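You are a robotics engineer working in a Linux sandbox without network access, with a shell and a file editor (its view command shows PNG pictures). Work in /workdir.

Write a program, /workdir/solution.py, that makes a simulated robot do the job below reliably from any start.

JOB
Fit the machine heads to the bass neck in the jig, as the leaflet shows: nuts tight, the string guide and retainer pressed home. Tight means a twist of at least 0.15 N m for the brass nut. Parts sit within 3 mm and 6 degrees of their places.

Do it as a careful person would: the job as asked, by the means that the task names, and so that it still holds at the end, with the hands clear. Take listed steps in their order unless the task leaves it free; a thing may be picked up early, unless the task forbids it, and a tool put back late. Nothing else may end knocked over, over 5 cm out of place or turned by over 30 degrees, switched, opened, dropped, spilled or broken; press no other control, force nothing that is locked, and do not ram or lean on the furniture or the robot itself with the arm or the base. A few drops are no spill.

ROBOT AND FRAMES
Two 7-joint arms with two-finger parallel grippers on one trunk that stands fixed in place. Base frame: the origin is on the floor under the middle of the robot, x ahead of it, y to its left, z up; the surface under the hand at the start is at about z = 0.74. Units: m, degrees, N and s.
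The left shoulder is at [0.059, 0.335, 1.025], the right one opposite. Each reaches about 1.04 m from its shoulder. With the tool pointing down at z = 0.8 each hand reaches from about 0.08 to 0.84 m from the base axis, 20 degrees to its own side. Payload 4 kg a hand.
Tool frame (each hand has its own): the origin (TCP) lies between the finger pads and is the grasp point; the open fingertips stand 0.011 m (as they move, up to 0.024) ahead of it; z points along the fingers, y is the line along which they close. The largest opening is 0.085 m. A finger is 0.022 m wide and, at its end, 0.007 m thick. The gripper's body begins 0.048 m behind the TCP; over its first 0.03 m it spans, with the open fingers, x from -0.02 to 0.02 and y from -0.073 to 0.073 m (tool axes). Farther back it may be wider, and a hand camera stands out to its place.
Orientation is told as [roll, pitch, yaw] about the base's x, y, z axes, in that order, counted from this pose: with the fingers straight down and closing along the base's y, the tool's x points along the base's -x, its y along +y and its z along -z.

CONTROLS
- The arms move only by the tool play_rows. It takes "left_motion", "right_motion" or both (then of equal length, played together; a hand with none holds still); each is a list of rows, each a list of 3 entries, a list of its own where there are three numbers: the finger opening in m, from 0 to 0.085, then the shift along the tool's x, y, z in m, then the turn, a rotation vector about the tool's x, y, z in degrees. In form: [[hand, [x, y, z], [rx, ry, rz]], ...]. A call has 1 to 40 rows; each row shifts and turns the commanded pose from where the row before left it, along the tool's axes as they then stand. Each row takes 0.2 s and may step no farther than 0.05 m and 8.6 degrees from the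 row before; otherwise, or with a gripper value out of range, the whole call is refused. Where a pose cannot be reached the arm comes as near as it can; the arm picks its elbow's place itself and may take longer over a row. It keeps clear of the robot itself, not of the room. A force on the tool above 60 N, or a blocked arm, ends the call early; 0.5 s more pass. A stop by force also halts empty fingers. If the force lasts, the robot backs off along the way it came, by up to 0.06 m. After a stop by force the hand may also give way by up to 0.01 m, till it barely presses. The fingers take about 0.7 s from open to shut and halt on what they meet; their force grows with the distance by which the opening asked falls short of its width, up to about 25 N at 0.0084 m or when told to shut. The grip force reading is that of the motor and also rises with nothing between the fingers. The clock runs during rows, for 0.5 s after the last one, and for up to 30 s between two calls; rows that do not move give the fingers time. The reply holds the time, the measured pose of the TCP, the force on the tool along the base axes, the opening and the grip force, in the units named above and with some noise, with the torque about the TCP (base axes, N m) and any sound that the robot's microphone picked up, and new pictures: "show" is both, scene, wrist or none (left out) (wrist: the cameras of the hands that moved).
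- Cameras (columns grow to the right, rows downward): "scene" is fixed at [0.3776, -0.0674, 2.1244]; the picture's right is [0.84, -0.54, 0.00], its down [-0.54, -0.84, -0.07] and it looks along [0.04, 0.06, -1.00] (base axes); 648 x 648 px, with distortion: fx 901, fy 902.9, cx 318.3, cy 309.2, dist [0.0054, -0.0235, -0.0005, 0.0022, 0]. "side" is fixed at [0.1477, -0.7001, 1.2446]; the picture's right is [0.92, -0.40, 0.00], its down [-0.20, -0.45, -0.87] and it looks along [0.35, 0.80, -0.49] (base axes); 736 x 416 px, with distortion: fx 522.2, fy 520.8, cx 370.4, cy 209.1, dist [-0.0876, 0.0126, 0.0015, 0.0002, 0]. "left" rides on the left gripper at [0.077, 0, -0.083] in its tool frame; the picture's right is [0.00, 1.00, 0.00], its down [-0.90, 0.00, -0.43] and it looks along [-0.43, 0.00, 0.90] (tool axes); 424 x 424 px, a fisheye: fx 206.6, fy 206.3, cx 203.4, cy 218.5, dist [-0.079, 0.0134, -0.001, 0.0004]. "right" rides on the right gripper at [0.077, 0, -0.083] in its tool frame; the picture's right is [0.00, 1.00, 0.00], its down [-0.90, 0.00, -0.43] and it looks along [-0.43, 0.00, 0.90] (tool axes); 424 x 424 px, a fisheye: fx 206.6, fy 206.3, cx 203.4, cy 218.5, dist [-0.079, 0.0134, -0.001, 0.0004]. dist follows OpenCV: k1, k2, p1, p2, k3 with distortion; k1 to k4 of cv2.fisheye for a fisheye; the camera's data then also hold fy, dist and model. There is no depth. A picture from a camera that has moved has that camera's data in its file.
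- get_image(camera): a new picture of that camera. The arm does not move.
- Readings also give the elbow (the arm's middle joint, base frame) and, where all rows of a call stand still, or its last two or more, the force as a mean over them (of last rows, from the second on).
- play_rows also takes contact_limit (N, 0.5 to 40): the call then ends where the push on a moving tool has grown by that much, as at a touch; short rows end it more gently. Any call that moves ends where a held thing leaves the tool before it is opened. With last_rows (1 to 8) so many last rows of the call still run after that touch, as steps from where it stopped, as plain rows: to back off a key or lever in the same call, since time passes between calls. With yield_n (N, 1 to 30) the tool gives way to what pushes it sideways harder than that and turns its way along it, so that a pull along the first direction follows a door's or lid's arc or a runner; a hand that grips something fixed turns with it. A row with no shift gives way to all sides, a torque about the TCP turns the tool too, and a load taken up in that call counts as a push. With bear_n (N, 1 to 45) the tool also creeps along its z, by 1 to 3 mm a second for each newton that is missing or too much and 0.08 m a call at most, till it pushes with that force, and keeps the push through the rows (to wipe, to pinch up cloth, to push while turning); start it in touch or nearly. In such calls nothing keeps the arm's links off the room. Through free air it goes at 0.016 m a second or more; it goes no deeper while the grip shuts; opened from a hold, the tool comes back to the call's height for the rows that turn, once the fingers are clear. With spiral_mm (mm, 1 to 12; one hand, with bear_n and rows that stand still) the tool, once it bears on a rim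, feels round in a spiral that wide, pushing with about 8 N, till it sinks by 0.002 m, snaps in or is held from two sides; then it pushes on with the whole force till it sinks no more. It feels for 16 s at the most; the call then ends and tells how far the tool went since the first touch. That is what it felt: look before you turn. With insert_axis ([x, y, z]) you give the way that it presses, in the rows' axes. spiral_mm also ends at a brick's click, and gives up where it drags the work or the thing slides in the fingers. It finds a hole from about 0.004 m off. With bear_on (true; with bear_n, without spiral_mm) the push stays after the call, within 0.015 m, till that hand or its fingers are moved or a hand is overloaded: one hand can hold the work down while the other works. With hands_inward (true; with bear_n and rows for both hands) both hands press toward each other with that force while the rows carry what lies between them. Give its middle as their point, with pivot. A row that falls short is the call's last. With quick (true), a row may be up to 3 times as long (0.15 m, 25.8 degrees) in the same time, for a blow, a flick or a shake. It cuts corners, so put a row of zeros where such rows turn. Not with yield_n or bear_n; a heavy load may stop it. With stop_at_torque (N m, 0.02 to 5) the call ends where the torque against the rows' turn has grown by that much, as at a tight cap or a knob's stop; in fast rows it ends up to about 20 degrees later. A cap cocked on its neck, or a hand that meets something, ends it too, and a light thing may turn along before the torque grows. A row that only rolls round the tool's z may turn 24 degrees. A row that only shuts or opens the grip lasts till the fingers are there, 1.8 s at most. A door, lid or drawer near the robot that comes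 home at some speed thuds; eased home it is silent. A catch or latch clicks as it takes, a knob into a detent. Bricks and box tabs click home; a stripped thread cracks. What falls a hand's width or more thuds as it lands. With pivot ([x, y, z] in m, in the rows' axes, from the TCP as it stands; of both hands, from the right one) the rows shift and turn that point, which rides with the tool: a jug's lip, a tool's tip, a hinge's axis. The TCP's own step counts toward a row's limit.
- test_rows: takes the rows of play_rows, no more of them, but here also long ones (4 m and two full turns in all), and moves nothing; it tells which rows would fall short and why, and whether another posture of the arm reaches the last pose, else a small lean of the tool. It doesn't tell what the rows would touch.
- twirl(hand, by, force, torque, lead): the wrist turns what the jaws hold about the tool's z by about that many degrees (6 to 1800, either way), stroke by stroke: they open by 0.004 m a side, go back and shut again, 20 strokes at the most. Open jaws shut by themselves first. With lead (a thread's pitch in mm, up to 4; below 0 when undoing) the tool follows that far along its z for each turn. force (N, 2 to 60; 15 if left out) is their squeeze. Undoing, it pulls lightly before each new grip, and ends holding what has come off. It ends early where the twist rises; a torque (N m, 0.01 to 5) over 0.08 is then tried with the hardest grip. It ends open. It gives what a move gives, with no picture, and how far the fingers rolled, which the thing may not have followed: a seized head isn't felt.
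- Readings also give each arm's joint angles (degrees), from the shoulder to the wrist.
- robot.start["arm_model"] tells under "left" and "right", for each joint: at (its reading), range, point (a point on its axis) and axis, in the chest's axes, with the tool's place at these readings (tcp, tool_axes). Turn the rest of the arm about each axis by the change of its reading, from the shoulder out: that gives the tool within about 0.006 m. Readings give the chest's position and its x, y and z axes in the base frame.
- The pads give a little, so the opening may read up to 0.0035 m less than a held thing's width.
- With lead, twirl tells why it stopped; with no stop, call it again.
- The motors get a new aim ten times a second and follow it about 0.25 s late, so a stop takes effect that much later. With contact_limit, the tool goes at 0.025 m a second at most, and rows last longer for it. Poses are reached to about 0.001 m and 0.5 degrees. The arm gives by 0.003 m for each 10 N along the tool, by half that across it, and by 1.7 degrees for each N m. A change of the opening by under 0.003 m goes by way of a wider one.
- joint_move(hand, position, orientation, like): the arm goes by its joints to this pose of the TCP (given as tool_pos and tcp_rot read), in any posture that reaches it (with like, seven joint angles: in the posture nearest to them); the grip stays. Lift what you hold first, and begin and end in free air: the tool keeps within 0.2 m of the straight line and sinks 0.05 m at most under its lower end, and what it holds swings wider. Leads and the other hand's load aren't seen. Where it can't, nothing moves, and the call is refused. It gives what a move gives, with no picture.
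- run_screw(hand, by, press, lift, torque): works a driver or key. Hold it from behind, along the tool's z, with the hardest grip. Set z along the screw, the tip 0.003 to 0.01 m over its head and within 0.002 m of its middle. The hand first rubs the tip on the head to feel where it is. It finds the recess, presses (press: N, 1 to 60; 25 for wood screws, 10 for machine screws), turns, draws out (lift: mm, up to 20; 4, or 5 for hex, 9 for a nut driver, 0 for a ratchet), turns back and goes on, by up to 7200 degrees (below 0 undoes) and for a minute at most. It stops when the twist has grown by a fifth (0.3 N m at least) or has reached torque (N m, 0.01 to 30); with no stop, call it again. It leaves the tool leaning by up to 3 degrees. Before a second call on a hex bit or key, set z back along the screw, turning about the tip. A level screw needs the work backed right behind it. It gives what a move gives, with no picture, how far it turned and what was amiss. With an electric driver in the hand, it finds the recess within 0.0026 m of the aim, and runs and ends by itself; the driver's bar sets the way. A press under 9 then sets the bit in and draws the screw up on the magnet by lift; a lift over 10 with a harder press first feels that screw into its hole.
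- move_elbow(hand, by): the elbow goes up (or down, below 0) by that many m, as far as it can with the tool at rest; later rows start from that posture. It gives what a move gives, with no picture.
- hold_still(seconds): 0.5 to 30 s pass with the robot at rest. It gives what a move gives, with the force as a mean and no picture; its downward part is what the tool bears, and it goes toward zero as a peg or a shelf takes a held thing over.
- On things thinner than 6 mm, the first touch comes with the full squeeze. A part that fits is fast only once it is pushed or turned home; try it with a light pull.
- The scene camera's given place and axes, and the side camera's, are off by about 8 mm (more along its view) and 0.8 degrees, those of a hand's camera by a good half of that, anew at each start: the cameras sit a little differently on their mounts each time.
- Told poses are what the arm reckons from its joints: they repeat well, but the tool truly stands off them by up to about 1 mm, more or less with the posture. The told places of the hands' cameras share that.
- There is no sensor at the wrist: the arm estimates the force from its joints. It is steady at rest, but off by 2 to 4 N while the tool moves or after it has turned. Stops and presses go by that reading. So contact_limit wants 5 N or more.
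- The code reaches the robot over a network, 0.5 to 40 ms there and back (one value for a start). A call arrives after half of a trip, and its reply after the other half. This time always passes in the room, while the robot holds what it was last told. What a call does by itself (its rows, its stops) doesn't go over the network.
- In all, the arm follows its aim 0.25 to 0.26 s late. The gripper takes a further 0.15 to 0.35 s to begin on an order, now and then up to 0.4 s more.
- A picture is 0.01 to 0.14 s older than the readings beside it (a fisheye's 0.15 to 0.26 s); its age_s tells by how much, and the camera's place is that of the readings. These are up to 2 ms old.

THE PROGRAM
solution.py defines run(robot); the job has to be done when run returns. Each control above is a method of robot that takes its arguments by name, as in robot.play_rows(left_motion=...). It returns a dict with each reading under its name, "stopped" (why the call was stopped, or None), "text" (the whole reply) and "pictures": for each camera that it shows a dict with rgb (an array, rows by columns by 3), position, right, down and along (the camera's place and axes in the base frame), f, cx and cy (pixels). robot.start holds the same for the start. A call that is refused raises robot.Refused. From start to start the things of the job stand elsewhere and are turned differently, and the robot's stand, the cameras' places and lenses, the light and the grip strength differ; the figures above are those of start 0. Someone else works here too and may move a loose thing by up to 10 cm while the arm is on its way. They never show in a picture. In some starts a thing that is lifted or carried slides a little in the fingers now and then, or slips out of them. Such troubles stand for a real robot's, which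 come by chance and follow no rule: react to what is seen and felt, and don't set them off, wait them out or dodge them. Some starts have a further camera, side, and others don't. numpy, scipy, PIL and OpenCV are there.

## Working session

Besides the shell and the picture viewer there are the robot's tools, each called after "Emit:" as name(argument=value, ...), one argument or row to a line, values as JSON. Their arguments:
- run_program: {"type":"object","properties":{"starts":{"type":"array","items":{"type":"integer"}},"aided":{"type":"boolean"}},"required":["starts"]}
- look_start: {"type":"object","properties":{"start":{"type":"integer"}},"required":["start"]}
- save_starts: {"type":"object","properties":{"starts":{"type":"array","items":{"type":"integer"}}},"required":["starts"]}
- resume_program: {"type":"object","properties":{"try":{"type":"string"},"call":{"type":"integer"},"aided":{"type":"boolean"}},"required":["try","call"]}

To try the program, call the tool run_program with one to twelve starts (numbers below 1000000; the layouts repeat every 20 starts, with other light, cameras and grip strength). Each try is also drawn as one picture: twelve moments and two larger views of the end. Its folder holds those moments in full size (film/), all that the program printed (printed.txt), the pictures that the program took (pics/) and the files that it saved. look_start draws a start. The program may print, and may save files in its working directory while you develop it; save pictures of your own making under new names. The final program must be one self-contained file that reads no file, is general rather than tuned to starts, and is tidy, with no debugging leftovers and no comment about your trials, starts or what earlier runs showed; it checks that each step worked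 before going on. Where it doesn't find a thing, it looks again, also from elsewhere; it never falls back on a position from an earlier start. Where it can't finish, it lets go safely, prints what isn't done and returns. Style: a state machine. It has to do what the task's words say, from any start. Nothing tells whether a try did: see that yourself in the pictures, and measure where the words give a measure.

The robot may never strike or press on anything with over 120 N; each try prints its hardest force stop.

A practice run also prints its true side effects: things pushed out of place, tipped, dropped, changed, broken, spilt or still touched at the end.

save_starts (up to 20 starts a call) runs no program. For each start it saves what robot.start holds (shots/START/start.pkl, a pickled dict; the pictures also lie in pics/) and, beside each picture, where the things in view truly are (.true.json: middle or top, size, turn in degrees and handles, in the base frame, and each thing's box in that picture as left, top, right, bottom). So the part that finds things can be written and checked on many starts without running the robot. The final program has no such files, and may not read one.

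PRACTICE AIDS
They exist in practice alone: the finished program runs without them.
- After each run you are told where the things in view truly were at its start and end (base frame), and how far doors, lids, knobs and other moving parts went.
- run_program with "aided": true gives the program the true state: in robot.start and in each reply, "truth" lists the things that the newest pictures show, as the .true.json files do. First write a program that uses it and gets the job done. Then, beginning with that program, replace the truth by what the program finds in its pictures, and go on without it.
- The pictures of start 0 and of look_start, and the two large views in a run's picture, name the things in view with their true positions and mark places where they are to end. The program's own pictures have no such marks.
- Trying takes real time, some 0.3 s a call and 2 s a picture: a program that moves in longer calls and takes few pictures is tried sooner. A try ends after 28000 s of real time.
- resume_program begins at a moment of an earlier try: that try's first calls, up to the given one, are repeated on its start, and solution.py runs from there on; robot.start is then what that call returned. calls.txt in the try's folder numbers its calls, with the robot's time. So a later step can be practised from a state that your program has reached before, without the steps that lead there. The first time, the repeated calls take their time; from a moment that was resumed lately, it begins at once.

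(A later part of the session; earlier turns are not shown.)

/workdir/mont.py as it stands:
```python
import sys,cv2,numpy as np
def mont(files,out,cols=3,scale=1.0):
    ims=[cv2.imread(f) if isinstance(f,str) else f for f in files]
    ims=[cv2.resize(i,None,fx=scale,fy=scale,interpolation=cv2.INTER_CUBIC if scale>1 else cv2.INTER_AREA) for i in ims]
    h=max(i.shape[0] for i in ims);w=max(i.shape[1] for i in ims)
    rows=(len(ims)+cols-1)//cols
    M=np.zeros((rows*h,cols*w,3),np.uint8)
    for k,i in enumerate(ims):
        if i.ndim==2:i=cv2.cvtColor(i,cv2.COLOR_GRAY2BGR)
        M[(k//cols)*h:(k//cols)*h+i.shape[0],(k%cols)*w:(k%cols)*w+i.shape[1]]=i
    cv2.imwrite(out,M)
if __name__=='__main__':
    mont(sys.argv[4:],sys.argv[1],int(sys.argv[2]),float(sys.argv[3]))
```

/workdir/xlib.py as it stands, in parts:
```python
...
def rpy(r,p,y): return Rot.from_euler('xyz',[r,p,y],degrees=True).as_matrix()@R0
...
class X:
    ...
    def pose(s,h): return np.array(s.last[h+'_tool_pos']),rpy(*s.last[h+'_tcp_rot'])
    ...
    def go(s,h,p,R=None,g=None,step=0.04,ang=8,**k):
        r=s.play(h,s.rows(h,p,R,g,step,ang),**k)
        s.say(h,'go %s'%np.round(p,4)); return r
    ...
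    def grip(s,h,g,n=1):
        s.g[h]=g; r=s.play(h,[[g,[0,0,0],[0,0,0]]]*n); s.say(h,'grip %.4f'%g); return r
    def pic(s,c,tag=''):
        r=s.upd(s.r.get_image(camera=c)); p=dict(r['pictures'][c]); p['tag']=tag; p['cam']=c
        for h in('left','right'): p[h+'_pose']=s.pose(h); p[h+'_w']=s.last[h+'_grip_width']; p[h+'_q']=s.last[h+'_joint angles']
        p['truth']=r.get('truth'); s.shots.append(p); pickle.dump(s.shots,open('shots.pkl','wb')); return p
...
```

```bash
cd /workdir; ls runs/002_start0 runs/002_start0/*/; cat runs/002_start0/printed.txt | cut -c1-400 | head -40; cat runs/002_start0/calls.txt | head; python3 mont.py v/a.png 3 1.5 runs/002_start0/pics/00[1-9]_right.png
```

```text
runs/002_start0:
calls.txt
film
film.png
pics
printed.txt
shots.pkl
solution.py

runs/002_start0/film/:
00_0s.png
01_0s.png
02_6s.png
03_6s.png
04_6s.png
05_6s.png
06_12s.png
07_12s.png
08_12s.png
09_12s.png
10_16s.png
11_16s.png

runs/002_start0/pics/:
000_left.json
000_left.png
000_right.json
000_right.png
000_scene.json
000_scene.png
000_side.json
000_side.png
003_right.json
003_right.png
006_right.json
006_right.png
008_right.json
008_right.png
010_right.json
010_right.png
012_right.json
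012_right.png
015_right.json
015_right.png
017_right.json
017_right.png
019_right.json
019_right.png
021_right.json
021_right.png
/workdir/runs/002_start0 2 ['stopped', 'text', 'clock', 'left_tool_pos', 'left_tcp_rot', 'left_contact_force', 'left_moment', 'left_grip_width', 'left_gripper_force', 'left_joint angles', 'left_elbow', 'right_tool_pos', 'right_tcp_rot', 'right_contact_force', 'right_moment', 'right_grip_width', 'right_gripper_force', 'right_joint angles', 'right_elbow', 'chest position', 'chest axes', 'truth', 'pi
1.8 left go [0.45 0.4  1.02] -> [0.4497, 0.4003, 1.0207] [-0.1, 0.0, 0.0] F [-0.6, -0.6, -1.3] M [0.06, -0.23, -0.14] w 0.0851 0.2 q [-45.0, 19.5, -46.8, 94.4, 14.7, 72.5, 175.4]
clock: 1.8
left_tool_pos: [0.4497, 0.4003, 1.0207]
left_tcp_rot: [-0.1, 0.0, 0.0]
left_contact_force: [-0.6, -0.6, -1.3]
left_moment: [0.06, -0.23, -0.14]
left_grip_width: 0.0851
left_gripper_force: 0.2
left_joint angles: [-45.0, 19.5, -46.8, 94.4, 14.7, 72.5, 175.4]
left_elbow: [0.1511, 0.4311, 1.4231]
right_tool_pos: [0.4474, -0.1062, 1.0637]
right_tcp_rot: [0.1, -0.1, 0.0]
right_contact_force: [0.4, 0.7, 0.1]
right_moment: [-0.15, 0.03, -0.12]
right_grip_width: 0.0851
right_gripper_force: 0.1
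right_joint angles: [11.8, 21.2, -26.7, 79.5, 9.4, 81.5, 141.6]
right_elbow: [0.2069, -0.3051, 1.4179]
left joints allow a turn about the tool's z of: [50.0, -360.0]
chest position: [0.0001, 0.0001, 1.0249]
chest axes: [[1.0, 0.0001, 0.0], [-0.0001, 1.0, 0.0], [0.0, 0.0, 1.0]]
['stopped', 'text', 'clock', 'left_tool_pos', 'left_tcp_rot', 'left_contact_force', 'left_moment', 'left_grip_width', 'left_gripper_force', 'left_joint angles', 'left_elbow', 'right_tool_pos', 'right_tcp_rot', 'right_contact_force', 'right_moment', 'right_grip_width', 'right_gripper_force', 'right_joint angles', 'right_elbow', "left joints allow a turn about the tool's z of", 'chest position', 'ch
4.7 right go [0.7599 0.1    1.0173] -> [0.7216, 0.0745, 1.0213] [0.1, -22.3, -0.3] F [-1.4, 0.1, 0.8] M [-0.28, -0.12, -0.01] w 0.0851 0.0 q [36.3, 66.7, -15.1, 2.2, 28.1, 92.9, 145.6]
6.2 right go [0.7049 0.1    0.9423] -> [0.7053, 0.0996, 0.9439] [0.0, -24.8, 0.5] F [0.5, 0.2, 0.2] M [-0.14, -0.06, -0.03] w 0.0851 0.1 q [35.9, 58.8, -13.8, 35.9, 29.9, 68.7, 132.5]
7.5 right go [0.6549 0.1    0.8723] -> [0.6548, 0.1004, 0.8722] [0.0, -25.0, -0.2] F [-0.5, -0.1, -0.9] M [-0.35, -0.01, -0.11] w 0.0851 0.0 q [38.1, 55.0, -11.1, 57.4, 32.9, 53.5, 120.2]
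9.2 right go [ 0.7599 -0.03    1.0173] -> [0.7586, -0.0303, 1.0161] [0.2, -24.9, -0.2] F [-0.3, 1.8, -1.0] M [-0.48, -0.13, -0.08] w 0.0851 0.1 q [22.6, 52.3, -17.4, 36.9, 27.6, 71.2, 144.8]
10.5 right go [ 0.7049 -0.03    0.9423] -> [0.7054, -0.0307, 0.9423] [0.0, -25.3, 0.2] F [0.9, 0.6, -0.7] M [-0.24, 0.03, -0.17] w 0.0851 0.1 q [22.8, 45.9, -15.6, 63.6, 30.6, 52.9, 133.7]
11.6 right go [ 0.6549 -0.03    0.8723] -> [0.6548, -0.0305, 0.8733] [0.0, -25.4, -0.2] F [0.6, -0.7, 0.2] M [-0.05, 0.03, -0.11] w 0.0851 0.1 q [26.5, 44.4, -11.3, 80.1, 35.3, 39.4, 122.2]
13.5 right go [ 0.7599 -0.16    1.0173] -> [0.7614, -0.1583, 1.016] [-0.3, -24.7, 0.3] F [1.0, -1.0, -0.9] M [-0.07, -0.02, -0.24] w 0.0851 0.0 q [7.8, 44.5, -21.6, 53.4, 26.7, 62.3, 151.7]
14.8 right go [ 0.7049 -0.16    0.9423] -> [0.7046, -0.1603, 0.9434] [0.0, -24.9, 0.0] F [0.0, 0.7, -0.9] M [-0.32, -0.04, -0.2] w 0.0851 0.1 q [7.3, 39.4, -19.6, 76.9, 29.9, 45.0, 142.3]
16.0 right go [ 0.6549 -0.16    0.8723] -> [0.6553, -0.1595, 0.872] [0.1, -24.9, -0.1] F [-0.9, -0.2, 0.3] M [-0.06, -0.1, -0.08] w 0.0851 0.1 q [12.1, 38.6, -12.6, 92.7, 34.2, 29.9, 132.5]
taken
[{'name': 'machine head', 'centre': [0.595, 0.132, 0.77], 'size': [0.029, 0.072, 0.06], 'yaw': -21.0, 'tilt': 0, 'foot_top_z': [0.74, 0.799]}, {'name': 'machine head', 'centre': [0.408, 0.398, 0.77], 'size': [0.029, 0.072, 0.06], 'yaw': -63.0, 'tilt': 0, 'foot_top_z': [0.74, 0.799]}, {'name': 'machine head', 'centre': [0.328, 0.317, 0.77], 'size': [0.029, 0.072, 0.06], 'yaw': -69.0, 'tilt': 0, 'fo
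1 1.8 s play_rows
2 4.7 s play_rows
3 4.7 s get_image
4 6.2 s play_rows
5 6.2 s get_image
6 7.5 s play_rows
7 7.5 s get_image
8 9.2 s play_rows
9 9.2 s get_image
10 10.5 s play_rows
```

View /workdir/runs/002_start0/film.png

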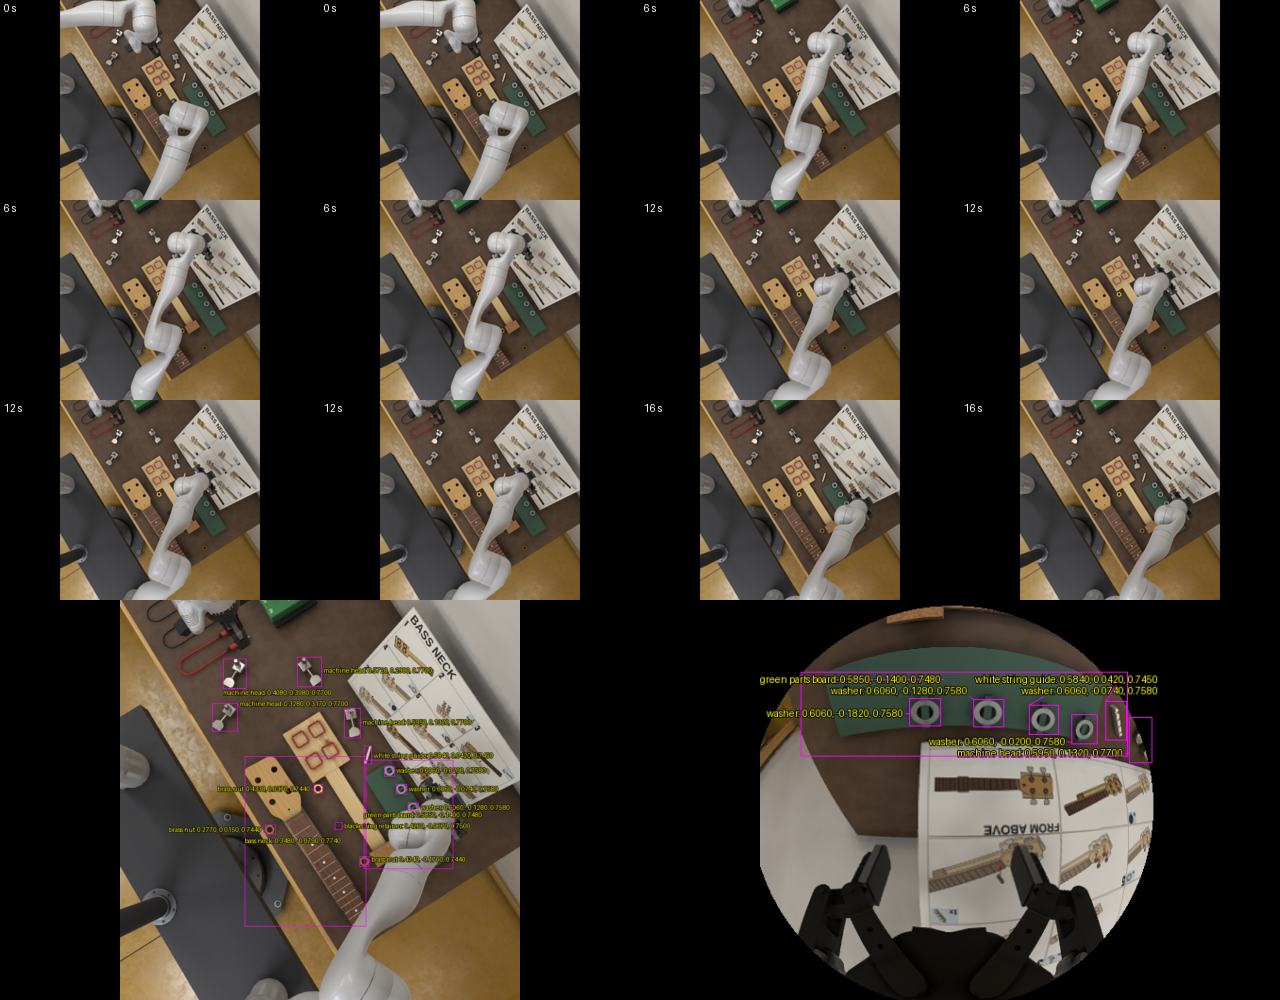

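```bash
cd /workdir; cat > sh.py <<'E'
import sys,pickle,cv2,glob
from mont import mont
def load(run):
    d=sorted(glob.glob(f'/workdir/runs/{int(run):03d}_*'))[0]
    return pickle.load(open(d+'/shots.pkl','rb'))
if __name__=='__main__':
    S=load(sys.argv[1]); cols=int(sys.argv[2]); sc=float(sys.argv[3])
    idx=eval(sys.argv[4]) if len(sys.argv)>4 else range(len(S))
    ims=[]
    for i in idx:
        im=S[i]['rgb'][:,:,::-1]
        if S[i]['model']=='fisheye': im=im[::-1,::-1]
        im=im.copy(); cv2.putText(im,f"{i} {S[i].get('tag','')}",(2,12),0,0.4,(0,255,255),1); ims.append(im)
    mont(ims,sys.argv[5] if len(sys.argv)>5 else '/workdir/v/a.png',cols,sc)
E
python3 sh.py 2 3 1.55
```

```text
(no output)
```

View /workdir/v/a.png

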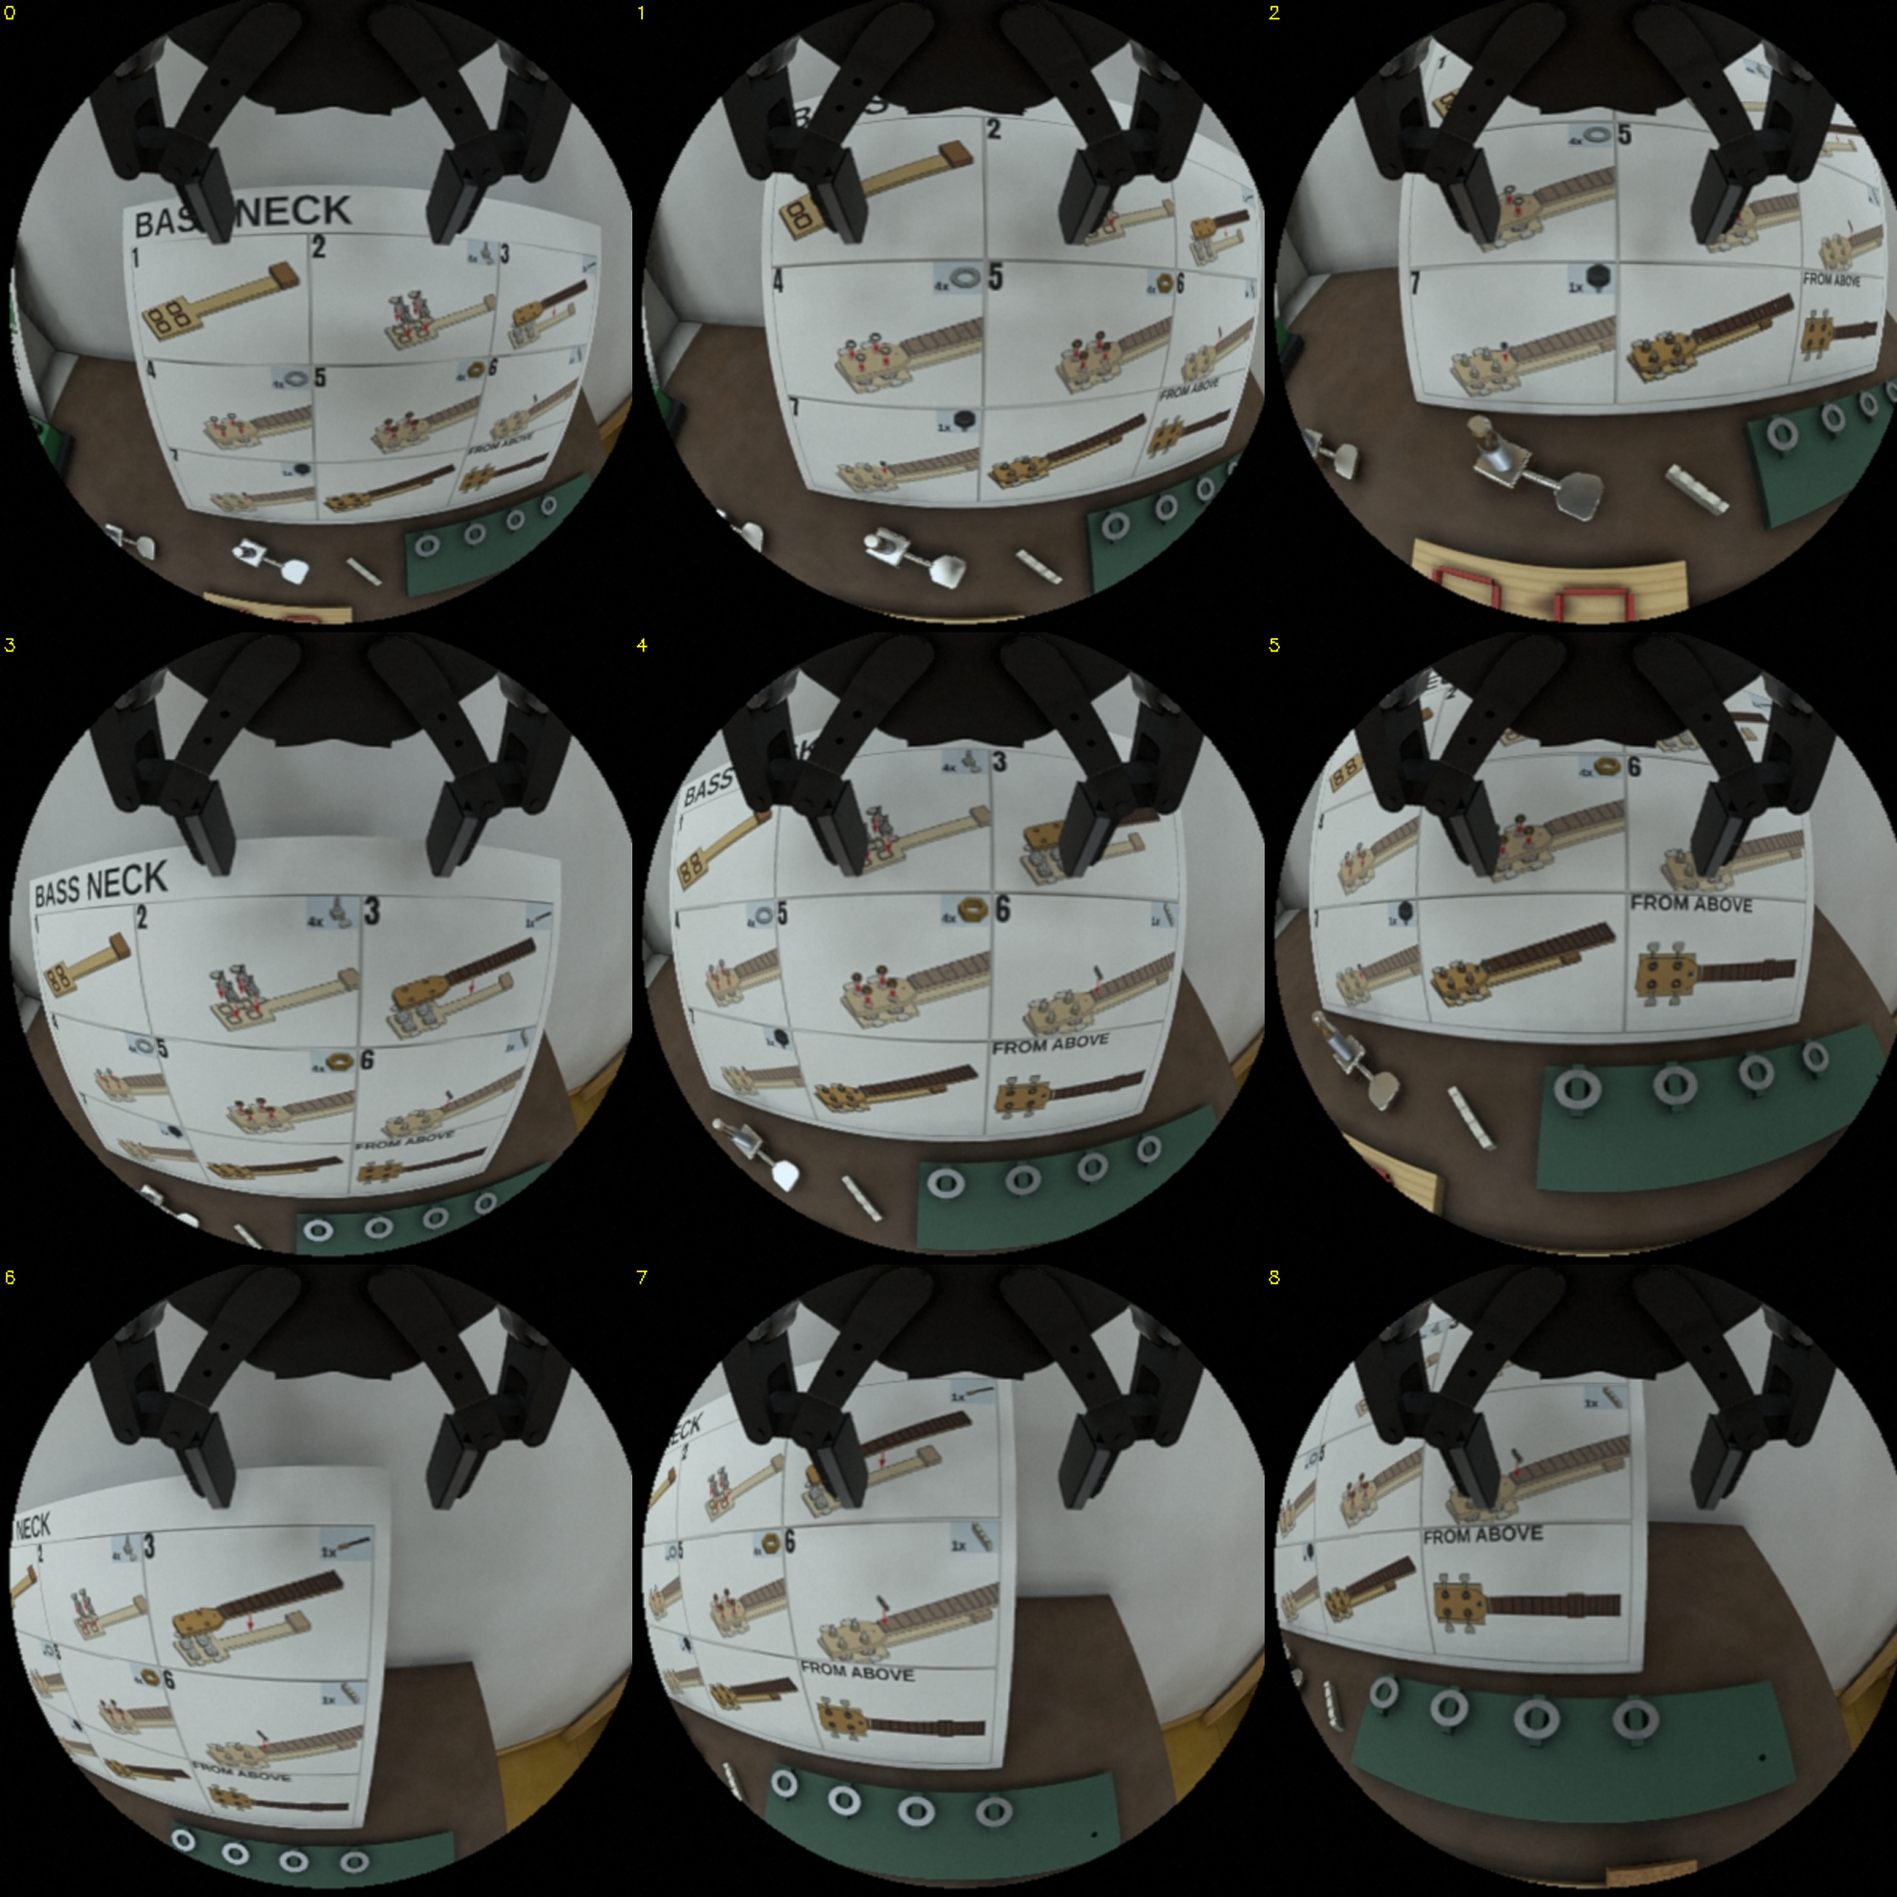

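```bash
cd /workdir; cat > solution.py <<'E'
import sys; sys.path.insert(0,'/workdir')
from xlib import *
def look(x,h,t,yaw,pitch,d,off=12,tag=''):
    R=rpy(0,pitch,yaw)
    a=np.radians(25.5-off); dirn=R@[-np.sin(a),0,np.cos(a)]
    p=np.array(t)-d*dirn-R@[0.077,0,-0.083]
    p0,_=x.pose(h)
    if np.linalg.norm(p[:2]-p0[:2])>0.03 or True:
        x.go(h,[p0[0],p0[1],max(p0[2],0.86)])
        x.go(h,[p[0],p[1],max(p[2],0.86)],R)
    x.go(h,p,R); x.grip(h,x.g[h],2)
    x.pic(h,tag)
def run(robot):
    t0=time.time()
    x=X(robot)
    x.go('right',[0.45,-0.4,1.02],rpy(0,0,0))
    J=[0.505,0.125,0.752]
    for yaw in (0,-45,-90,-135,-180,45):
        look(x,'left',J,yaw,0,0.16,tag='jig')
    look(x,'left',J,0,-35,0.10,off=25,tag='jig')
    N=[0.343,0.09,0.78]
    for yaw in (0,-90,45):
        look(x,'left',N,yaw,0,0.14,tag='neck')
    look(x,'left',[0.345,0.03,0.78],-90,-35,0.08,off=35,tag='slot')
    look(x,'left',[0.345,0.03,0.78],0,-35,0.08,off=35,tag='slot')
    M=[0.328,0.317,0.765]
    for yaw in (21,-69,-159):
        look(x,'left',M,yaw,0,0.16,tag='mh')
    look(x,'left',M,-24,-50,0.10,off=20,tag='mh')
    look(x,'left',[0.584,0.042,0.745],-49,-20,0.13,off=20,tag='guide')
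    x.go('left',[0.5,0.1,1.0],rpy(0,0,0))
    x.go('left',[0.45,0.4,1.02],rpy(0,0,0))
    look(x,'right',[0.426,-0.067,0.75],90,-45,0.085,off=20,tag='ret')
    look(x,'right',[0.426,-0.067,0.75],0,0,0.14,off=12,tag='ret')
    look(x,'right',[0.482,-0.306,0.744],0,-45,0.085,off=30,tag='nut')
    look(x,'right',[0.606,-0.182,0.755],90,-45,0.085,off=20,tag='washer')
    look(x,'right',[0.584,0.042,0.745],41,-35,0.10,off=25,tag='guide')
    print('real',time.time()-t0)
E
```

```text
(no output)
```

Emit:
run_program(
  starts=[0],
  aided=true,
)

```text
start 0: the program ran to its end; ended at 117 s after 113 calls; force stops 0; side effects: none; picture: runs/003_start0/film.png
truly, at the start (base frame, m): machine head middle [0.595, 0.132, 0.77], turned -21.0 degrees; machine head middle [0.408, 0.398, 0.77], turned -63.0 degrees; machine head middle [0.328, 0.317, 0.77], turned -69.0 degrees; machine head middle [0.572, 0.298, 0.77], turned 4.0 degrees; bass neck middle [0.348, -0.079, 0.774], turned -88.0 degrees; washer middle [0.606, -0.02, 0.758], turned -90.0 degrees; washer middle [0.606, -0.074, 0.758], turned -90.0 degrees; washer middle [0.606, -0.128, 0.758], turned -90.0 degrees; washer middle [0.606, -0.182, 0.758], turned -90.0 degrees; brass nut middle [0.433, 0.037, 0.744], turned -41.0 degrees; brass nut middle [0.277, 0.015, 0.744], turned 16.0 degrees; brass nut middle [0.482, -0.306, 0.744], turned -165.0 degrees; brass nut middle [0.434, -0.176, 0.744], turned -39.0 degrees; white string guide middle [0.584, 0.042, 0.745], turned 131.0 degrees; black string retainer middle [0.426, -0.067, 0.75], turned 38.0 degrees; cork neck cradle middle [0.348, -0.078, 0.751], turned -88.0 degrees
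truly, at the end (base frame, m): machine head middle [0.595, 0.132, 0.77], turned -21.0 degrees; machine head middle [0.408, 0.398, 0.77], turned -63.0 degrees; machine head middle [0.328, 0.317, 0.77], turned -69.0 degrees; machine head middle [0.572, 0.298, 0.77], turned 4.0 degrees; bass neck middle [0.348, -0.079, 0.774], turned -88.0 degrees; washer middle [0.606, -0.02, 0.758], turned -90.0 degrees; washer middle [0.606, -0.074, 0.758], turned -90.0 degrees; washer middle [0.606, -0.128, 0.758], turned -90.0 degrees; washer middle [0.606, -0.182, 0.758], turned -90.0 degrees; brass nut middle [0.433, 0.037, 0.744], turned -41.0 degrees; brass nut middle [0.277, 0.015, 0.744], turned 16.0 degrees; brass nut middle [0.482, -0.306, 0.744], turned -165.0 degrees; brass nut middle [0.434, -0.176, 0.744], turned -39.0 degrees; white string guide middle [0.584, 0.042, 0.745], turned 131.0 degrees; black string retainer middle [0.426, -0.067, 0.75], turned 38.0 degrees; neck leaflet middle [0.741, 0.021, 0.873], turned -89.0 degrees
4] w 0.0851 0.0 q [-4.9, 83.2, -95.1, 94.8, 82.6, 94.7, 89.6]
100.5 right grip 0.0850 -> [0.4703, -0.0671, 0.8024] [-0.2, 0.1, 0.0] F [0.1, -0.9, 2.3] M [-0.12, 0.04, -0.03] w 0.0851 0.2 q [-5.0, 83.2, -95.1, 94.8, 82.6, 94.7, 89.6]
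101.5 right go [ 0.4703 -0.0671  0.86  ] -> [0.4705, -0.0676, 0.8609] [0.0, -0.1, 0.0] F [0.2, 1.0, -0.6] M [-0.36, -0.05, -0.07] w 0.0851 0.1 q [-4.9, 78.0, -99.0, 92.2, 77.5, 98.3, 90.8]
103.4 right go [ 0.5399 -0.306   0.86  ] -> [0.5397, -0.3061, 0.8596] [0.2, -44.7, 0.0] F [-0.9, 1.0, 0.3] M [-0.36, 0.01, -0.32] w 0.0851 0.0 q [-42.5, 80.7, -93.5, 138.8, 125.7, 90.8, 82.4]
104.3 right go [ 0.5399 -0.306   0.8044] -> [0.5396, -0.3056, 0.8039] [-0.2, -45.2, 0.3] F [0.3, -2.1, 0.9] M [-0.06, 0.03, 0.25] w 0.0851 0.0 q [-41.2, 88.3, -84.2, 140.1, 137.9, 92.8, 80.3]
105.2 right grip 0.0850 -> [0.5404, -0.3061, 0.8043] [-0.3, -45.1, 0.3] F [0.0, -1.5, 0.8] M [0.0, 0.01, 0.01] w 0.0851 0.1 q [-41.3, 88.2, -84.2, 140.0, 137.8, 92.6, 80.4]
106.1 right go [ 0.5404 -0.3061  0.86  ] -> [0.5402, -0.3066, 0.8603] [-0.3, -45.1, 0.3] F [0.1, 0.4, -1.4] M [-0.28, -0.09, -0.28] w 0.0851 0.0 q [-42.3, 80.5, -93.3, 138.9, 126.0, 91.2, 82.0]
110.2 right go [ 0.606  -0.1345  0.86  ] -> [0.6071, -0.1344, 0.8589] [0.0, -45.1, 89.9] F [0.9, -0.5, -0.5] M [-0.15, 0.16, -0.24] w 0.0851 0.2 q [-18.4, 53.9, -29.0, 83.5, 150.8, -50.3, 109.9]
111.1 right go [ 0.606  -0.1345  0.8048] -> [0.6061, -0.1342, 0.8055] [-0.1, -45.3, 89.8] F [1.7, -1.6, -0.2] M [0.18, 0.16, -0.14] w 0.0851 0.0 q [-18.5, 59.4, -28.8, 84.5, 150.2, -45.5, 114.5]
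112.0 right grip 0.0850 -> [0.6056, -0.1344, 0.8054] [-0.1, -45.2, 89.8] F [1.2, -1.3, -0.9] M [0.18, 0.12, -0.14] w 0.0851 0.0 q [-18.5, 59.3, -28.7, 84.7, 150.2, -45.3, 114.4]
112.9 right go [ 0.6056 -0.1344  0.86  ] -> [0.606, -0.134, 0.8608] [-0.2, -45.0, 89.7] F [0.7, -0.9, -0.8] M [0.0, 0.19, -0.23] w 0.0851 0.0 q [-18.7, 53.6, -29.4, 84.0, 150.9, -49.8, 109.6]
115.1 right go [0.6237 0.0765 0.86  ] -> [0.6223, 0.0773, 0.8592] [0.4, -35.0, 41.0] F [0.5, -0.2, -1.0] M [0.0, -0.03, 0.06] w 0.0851 0.0 q [40.5, 43.7, 11.1, 90.3, 133.5, -16.0, 48.0]
116.1 right go [0.6237 0.0765 0.8026] -> [0.6243, 0.0754, 0.8027] [-0.3, -35.2, 41.4] F [0.3, -2.0, -0.5] M [0.07, 0.12, -0.12] w 0.0851 0.1 q [34.6, 49.2, 1.4, 91.5, 130.6, -6.5, 54.9]
117.0 right grip 0.0850 -> [0.6242, 0.0756, 0.8027] [-0.2, -35.2, 41.4] F [0.6, -2.2, -0.4] M [0.2, 0.17, -0.11] w 0.0851 0.1 q [34.6, 49.2, 1.3, 91.5, 130.6, -6.5, 54.9]
real 162.62758708000183
```

```bash
cd /workdir; ls runs; python3 sh.py 3 3 1.5 "range(9)"; python3 sh.py 3 3 1.5 "range(9,18)" v/b.png;  python3 sh.py 3 2 2.2 "range(18,22)" v/c.png
```

```text
002_start0
003_start0
```

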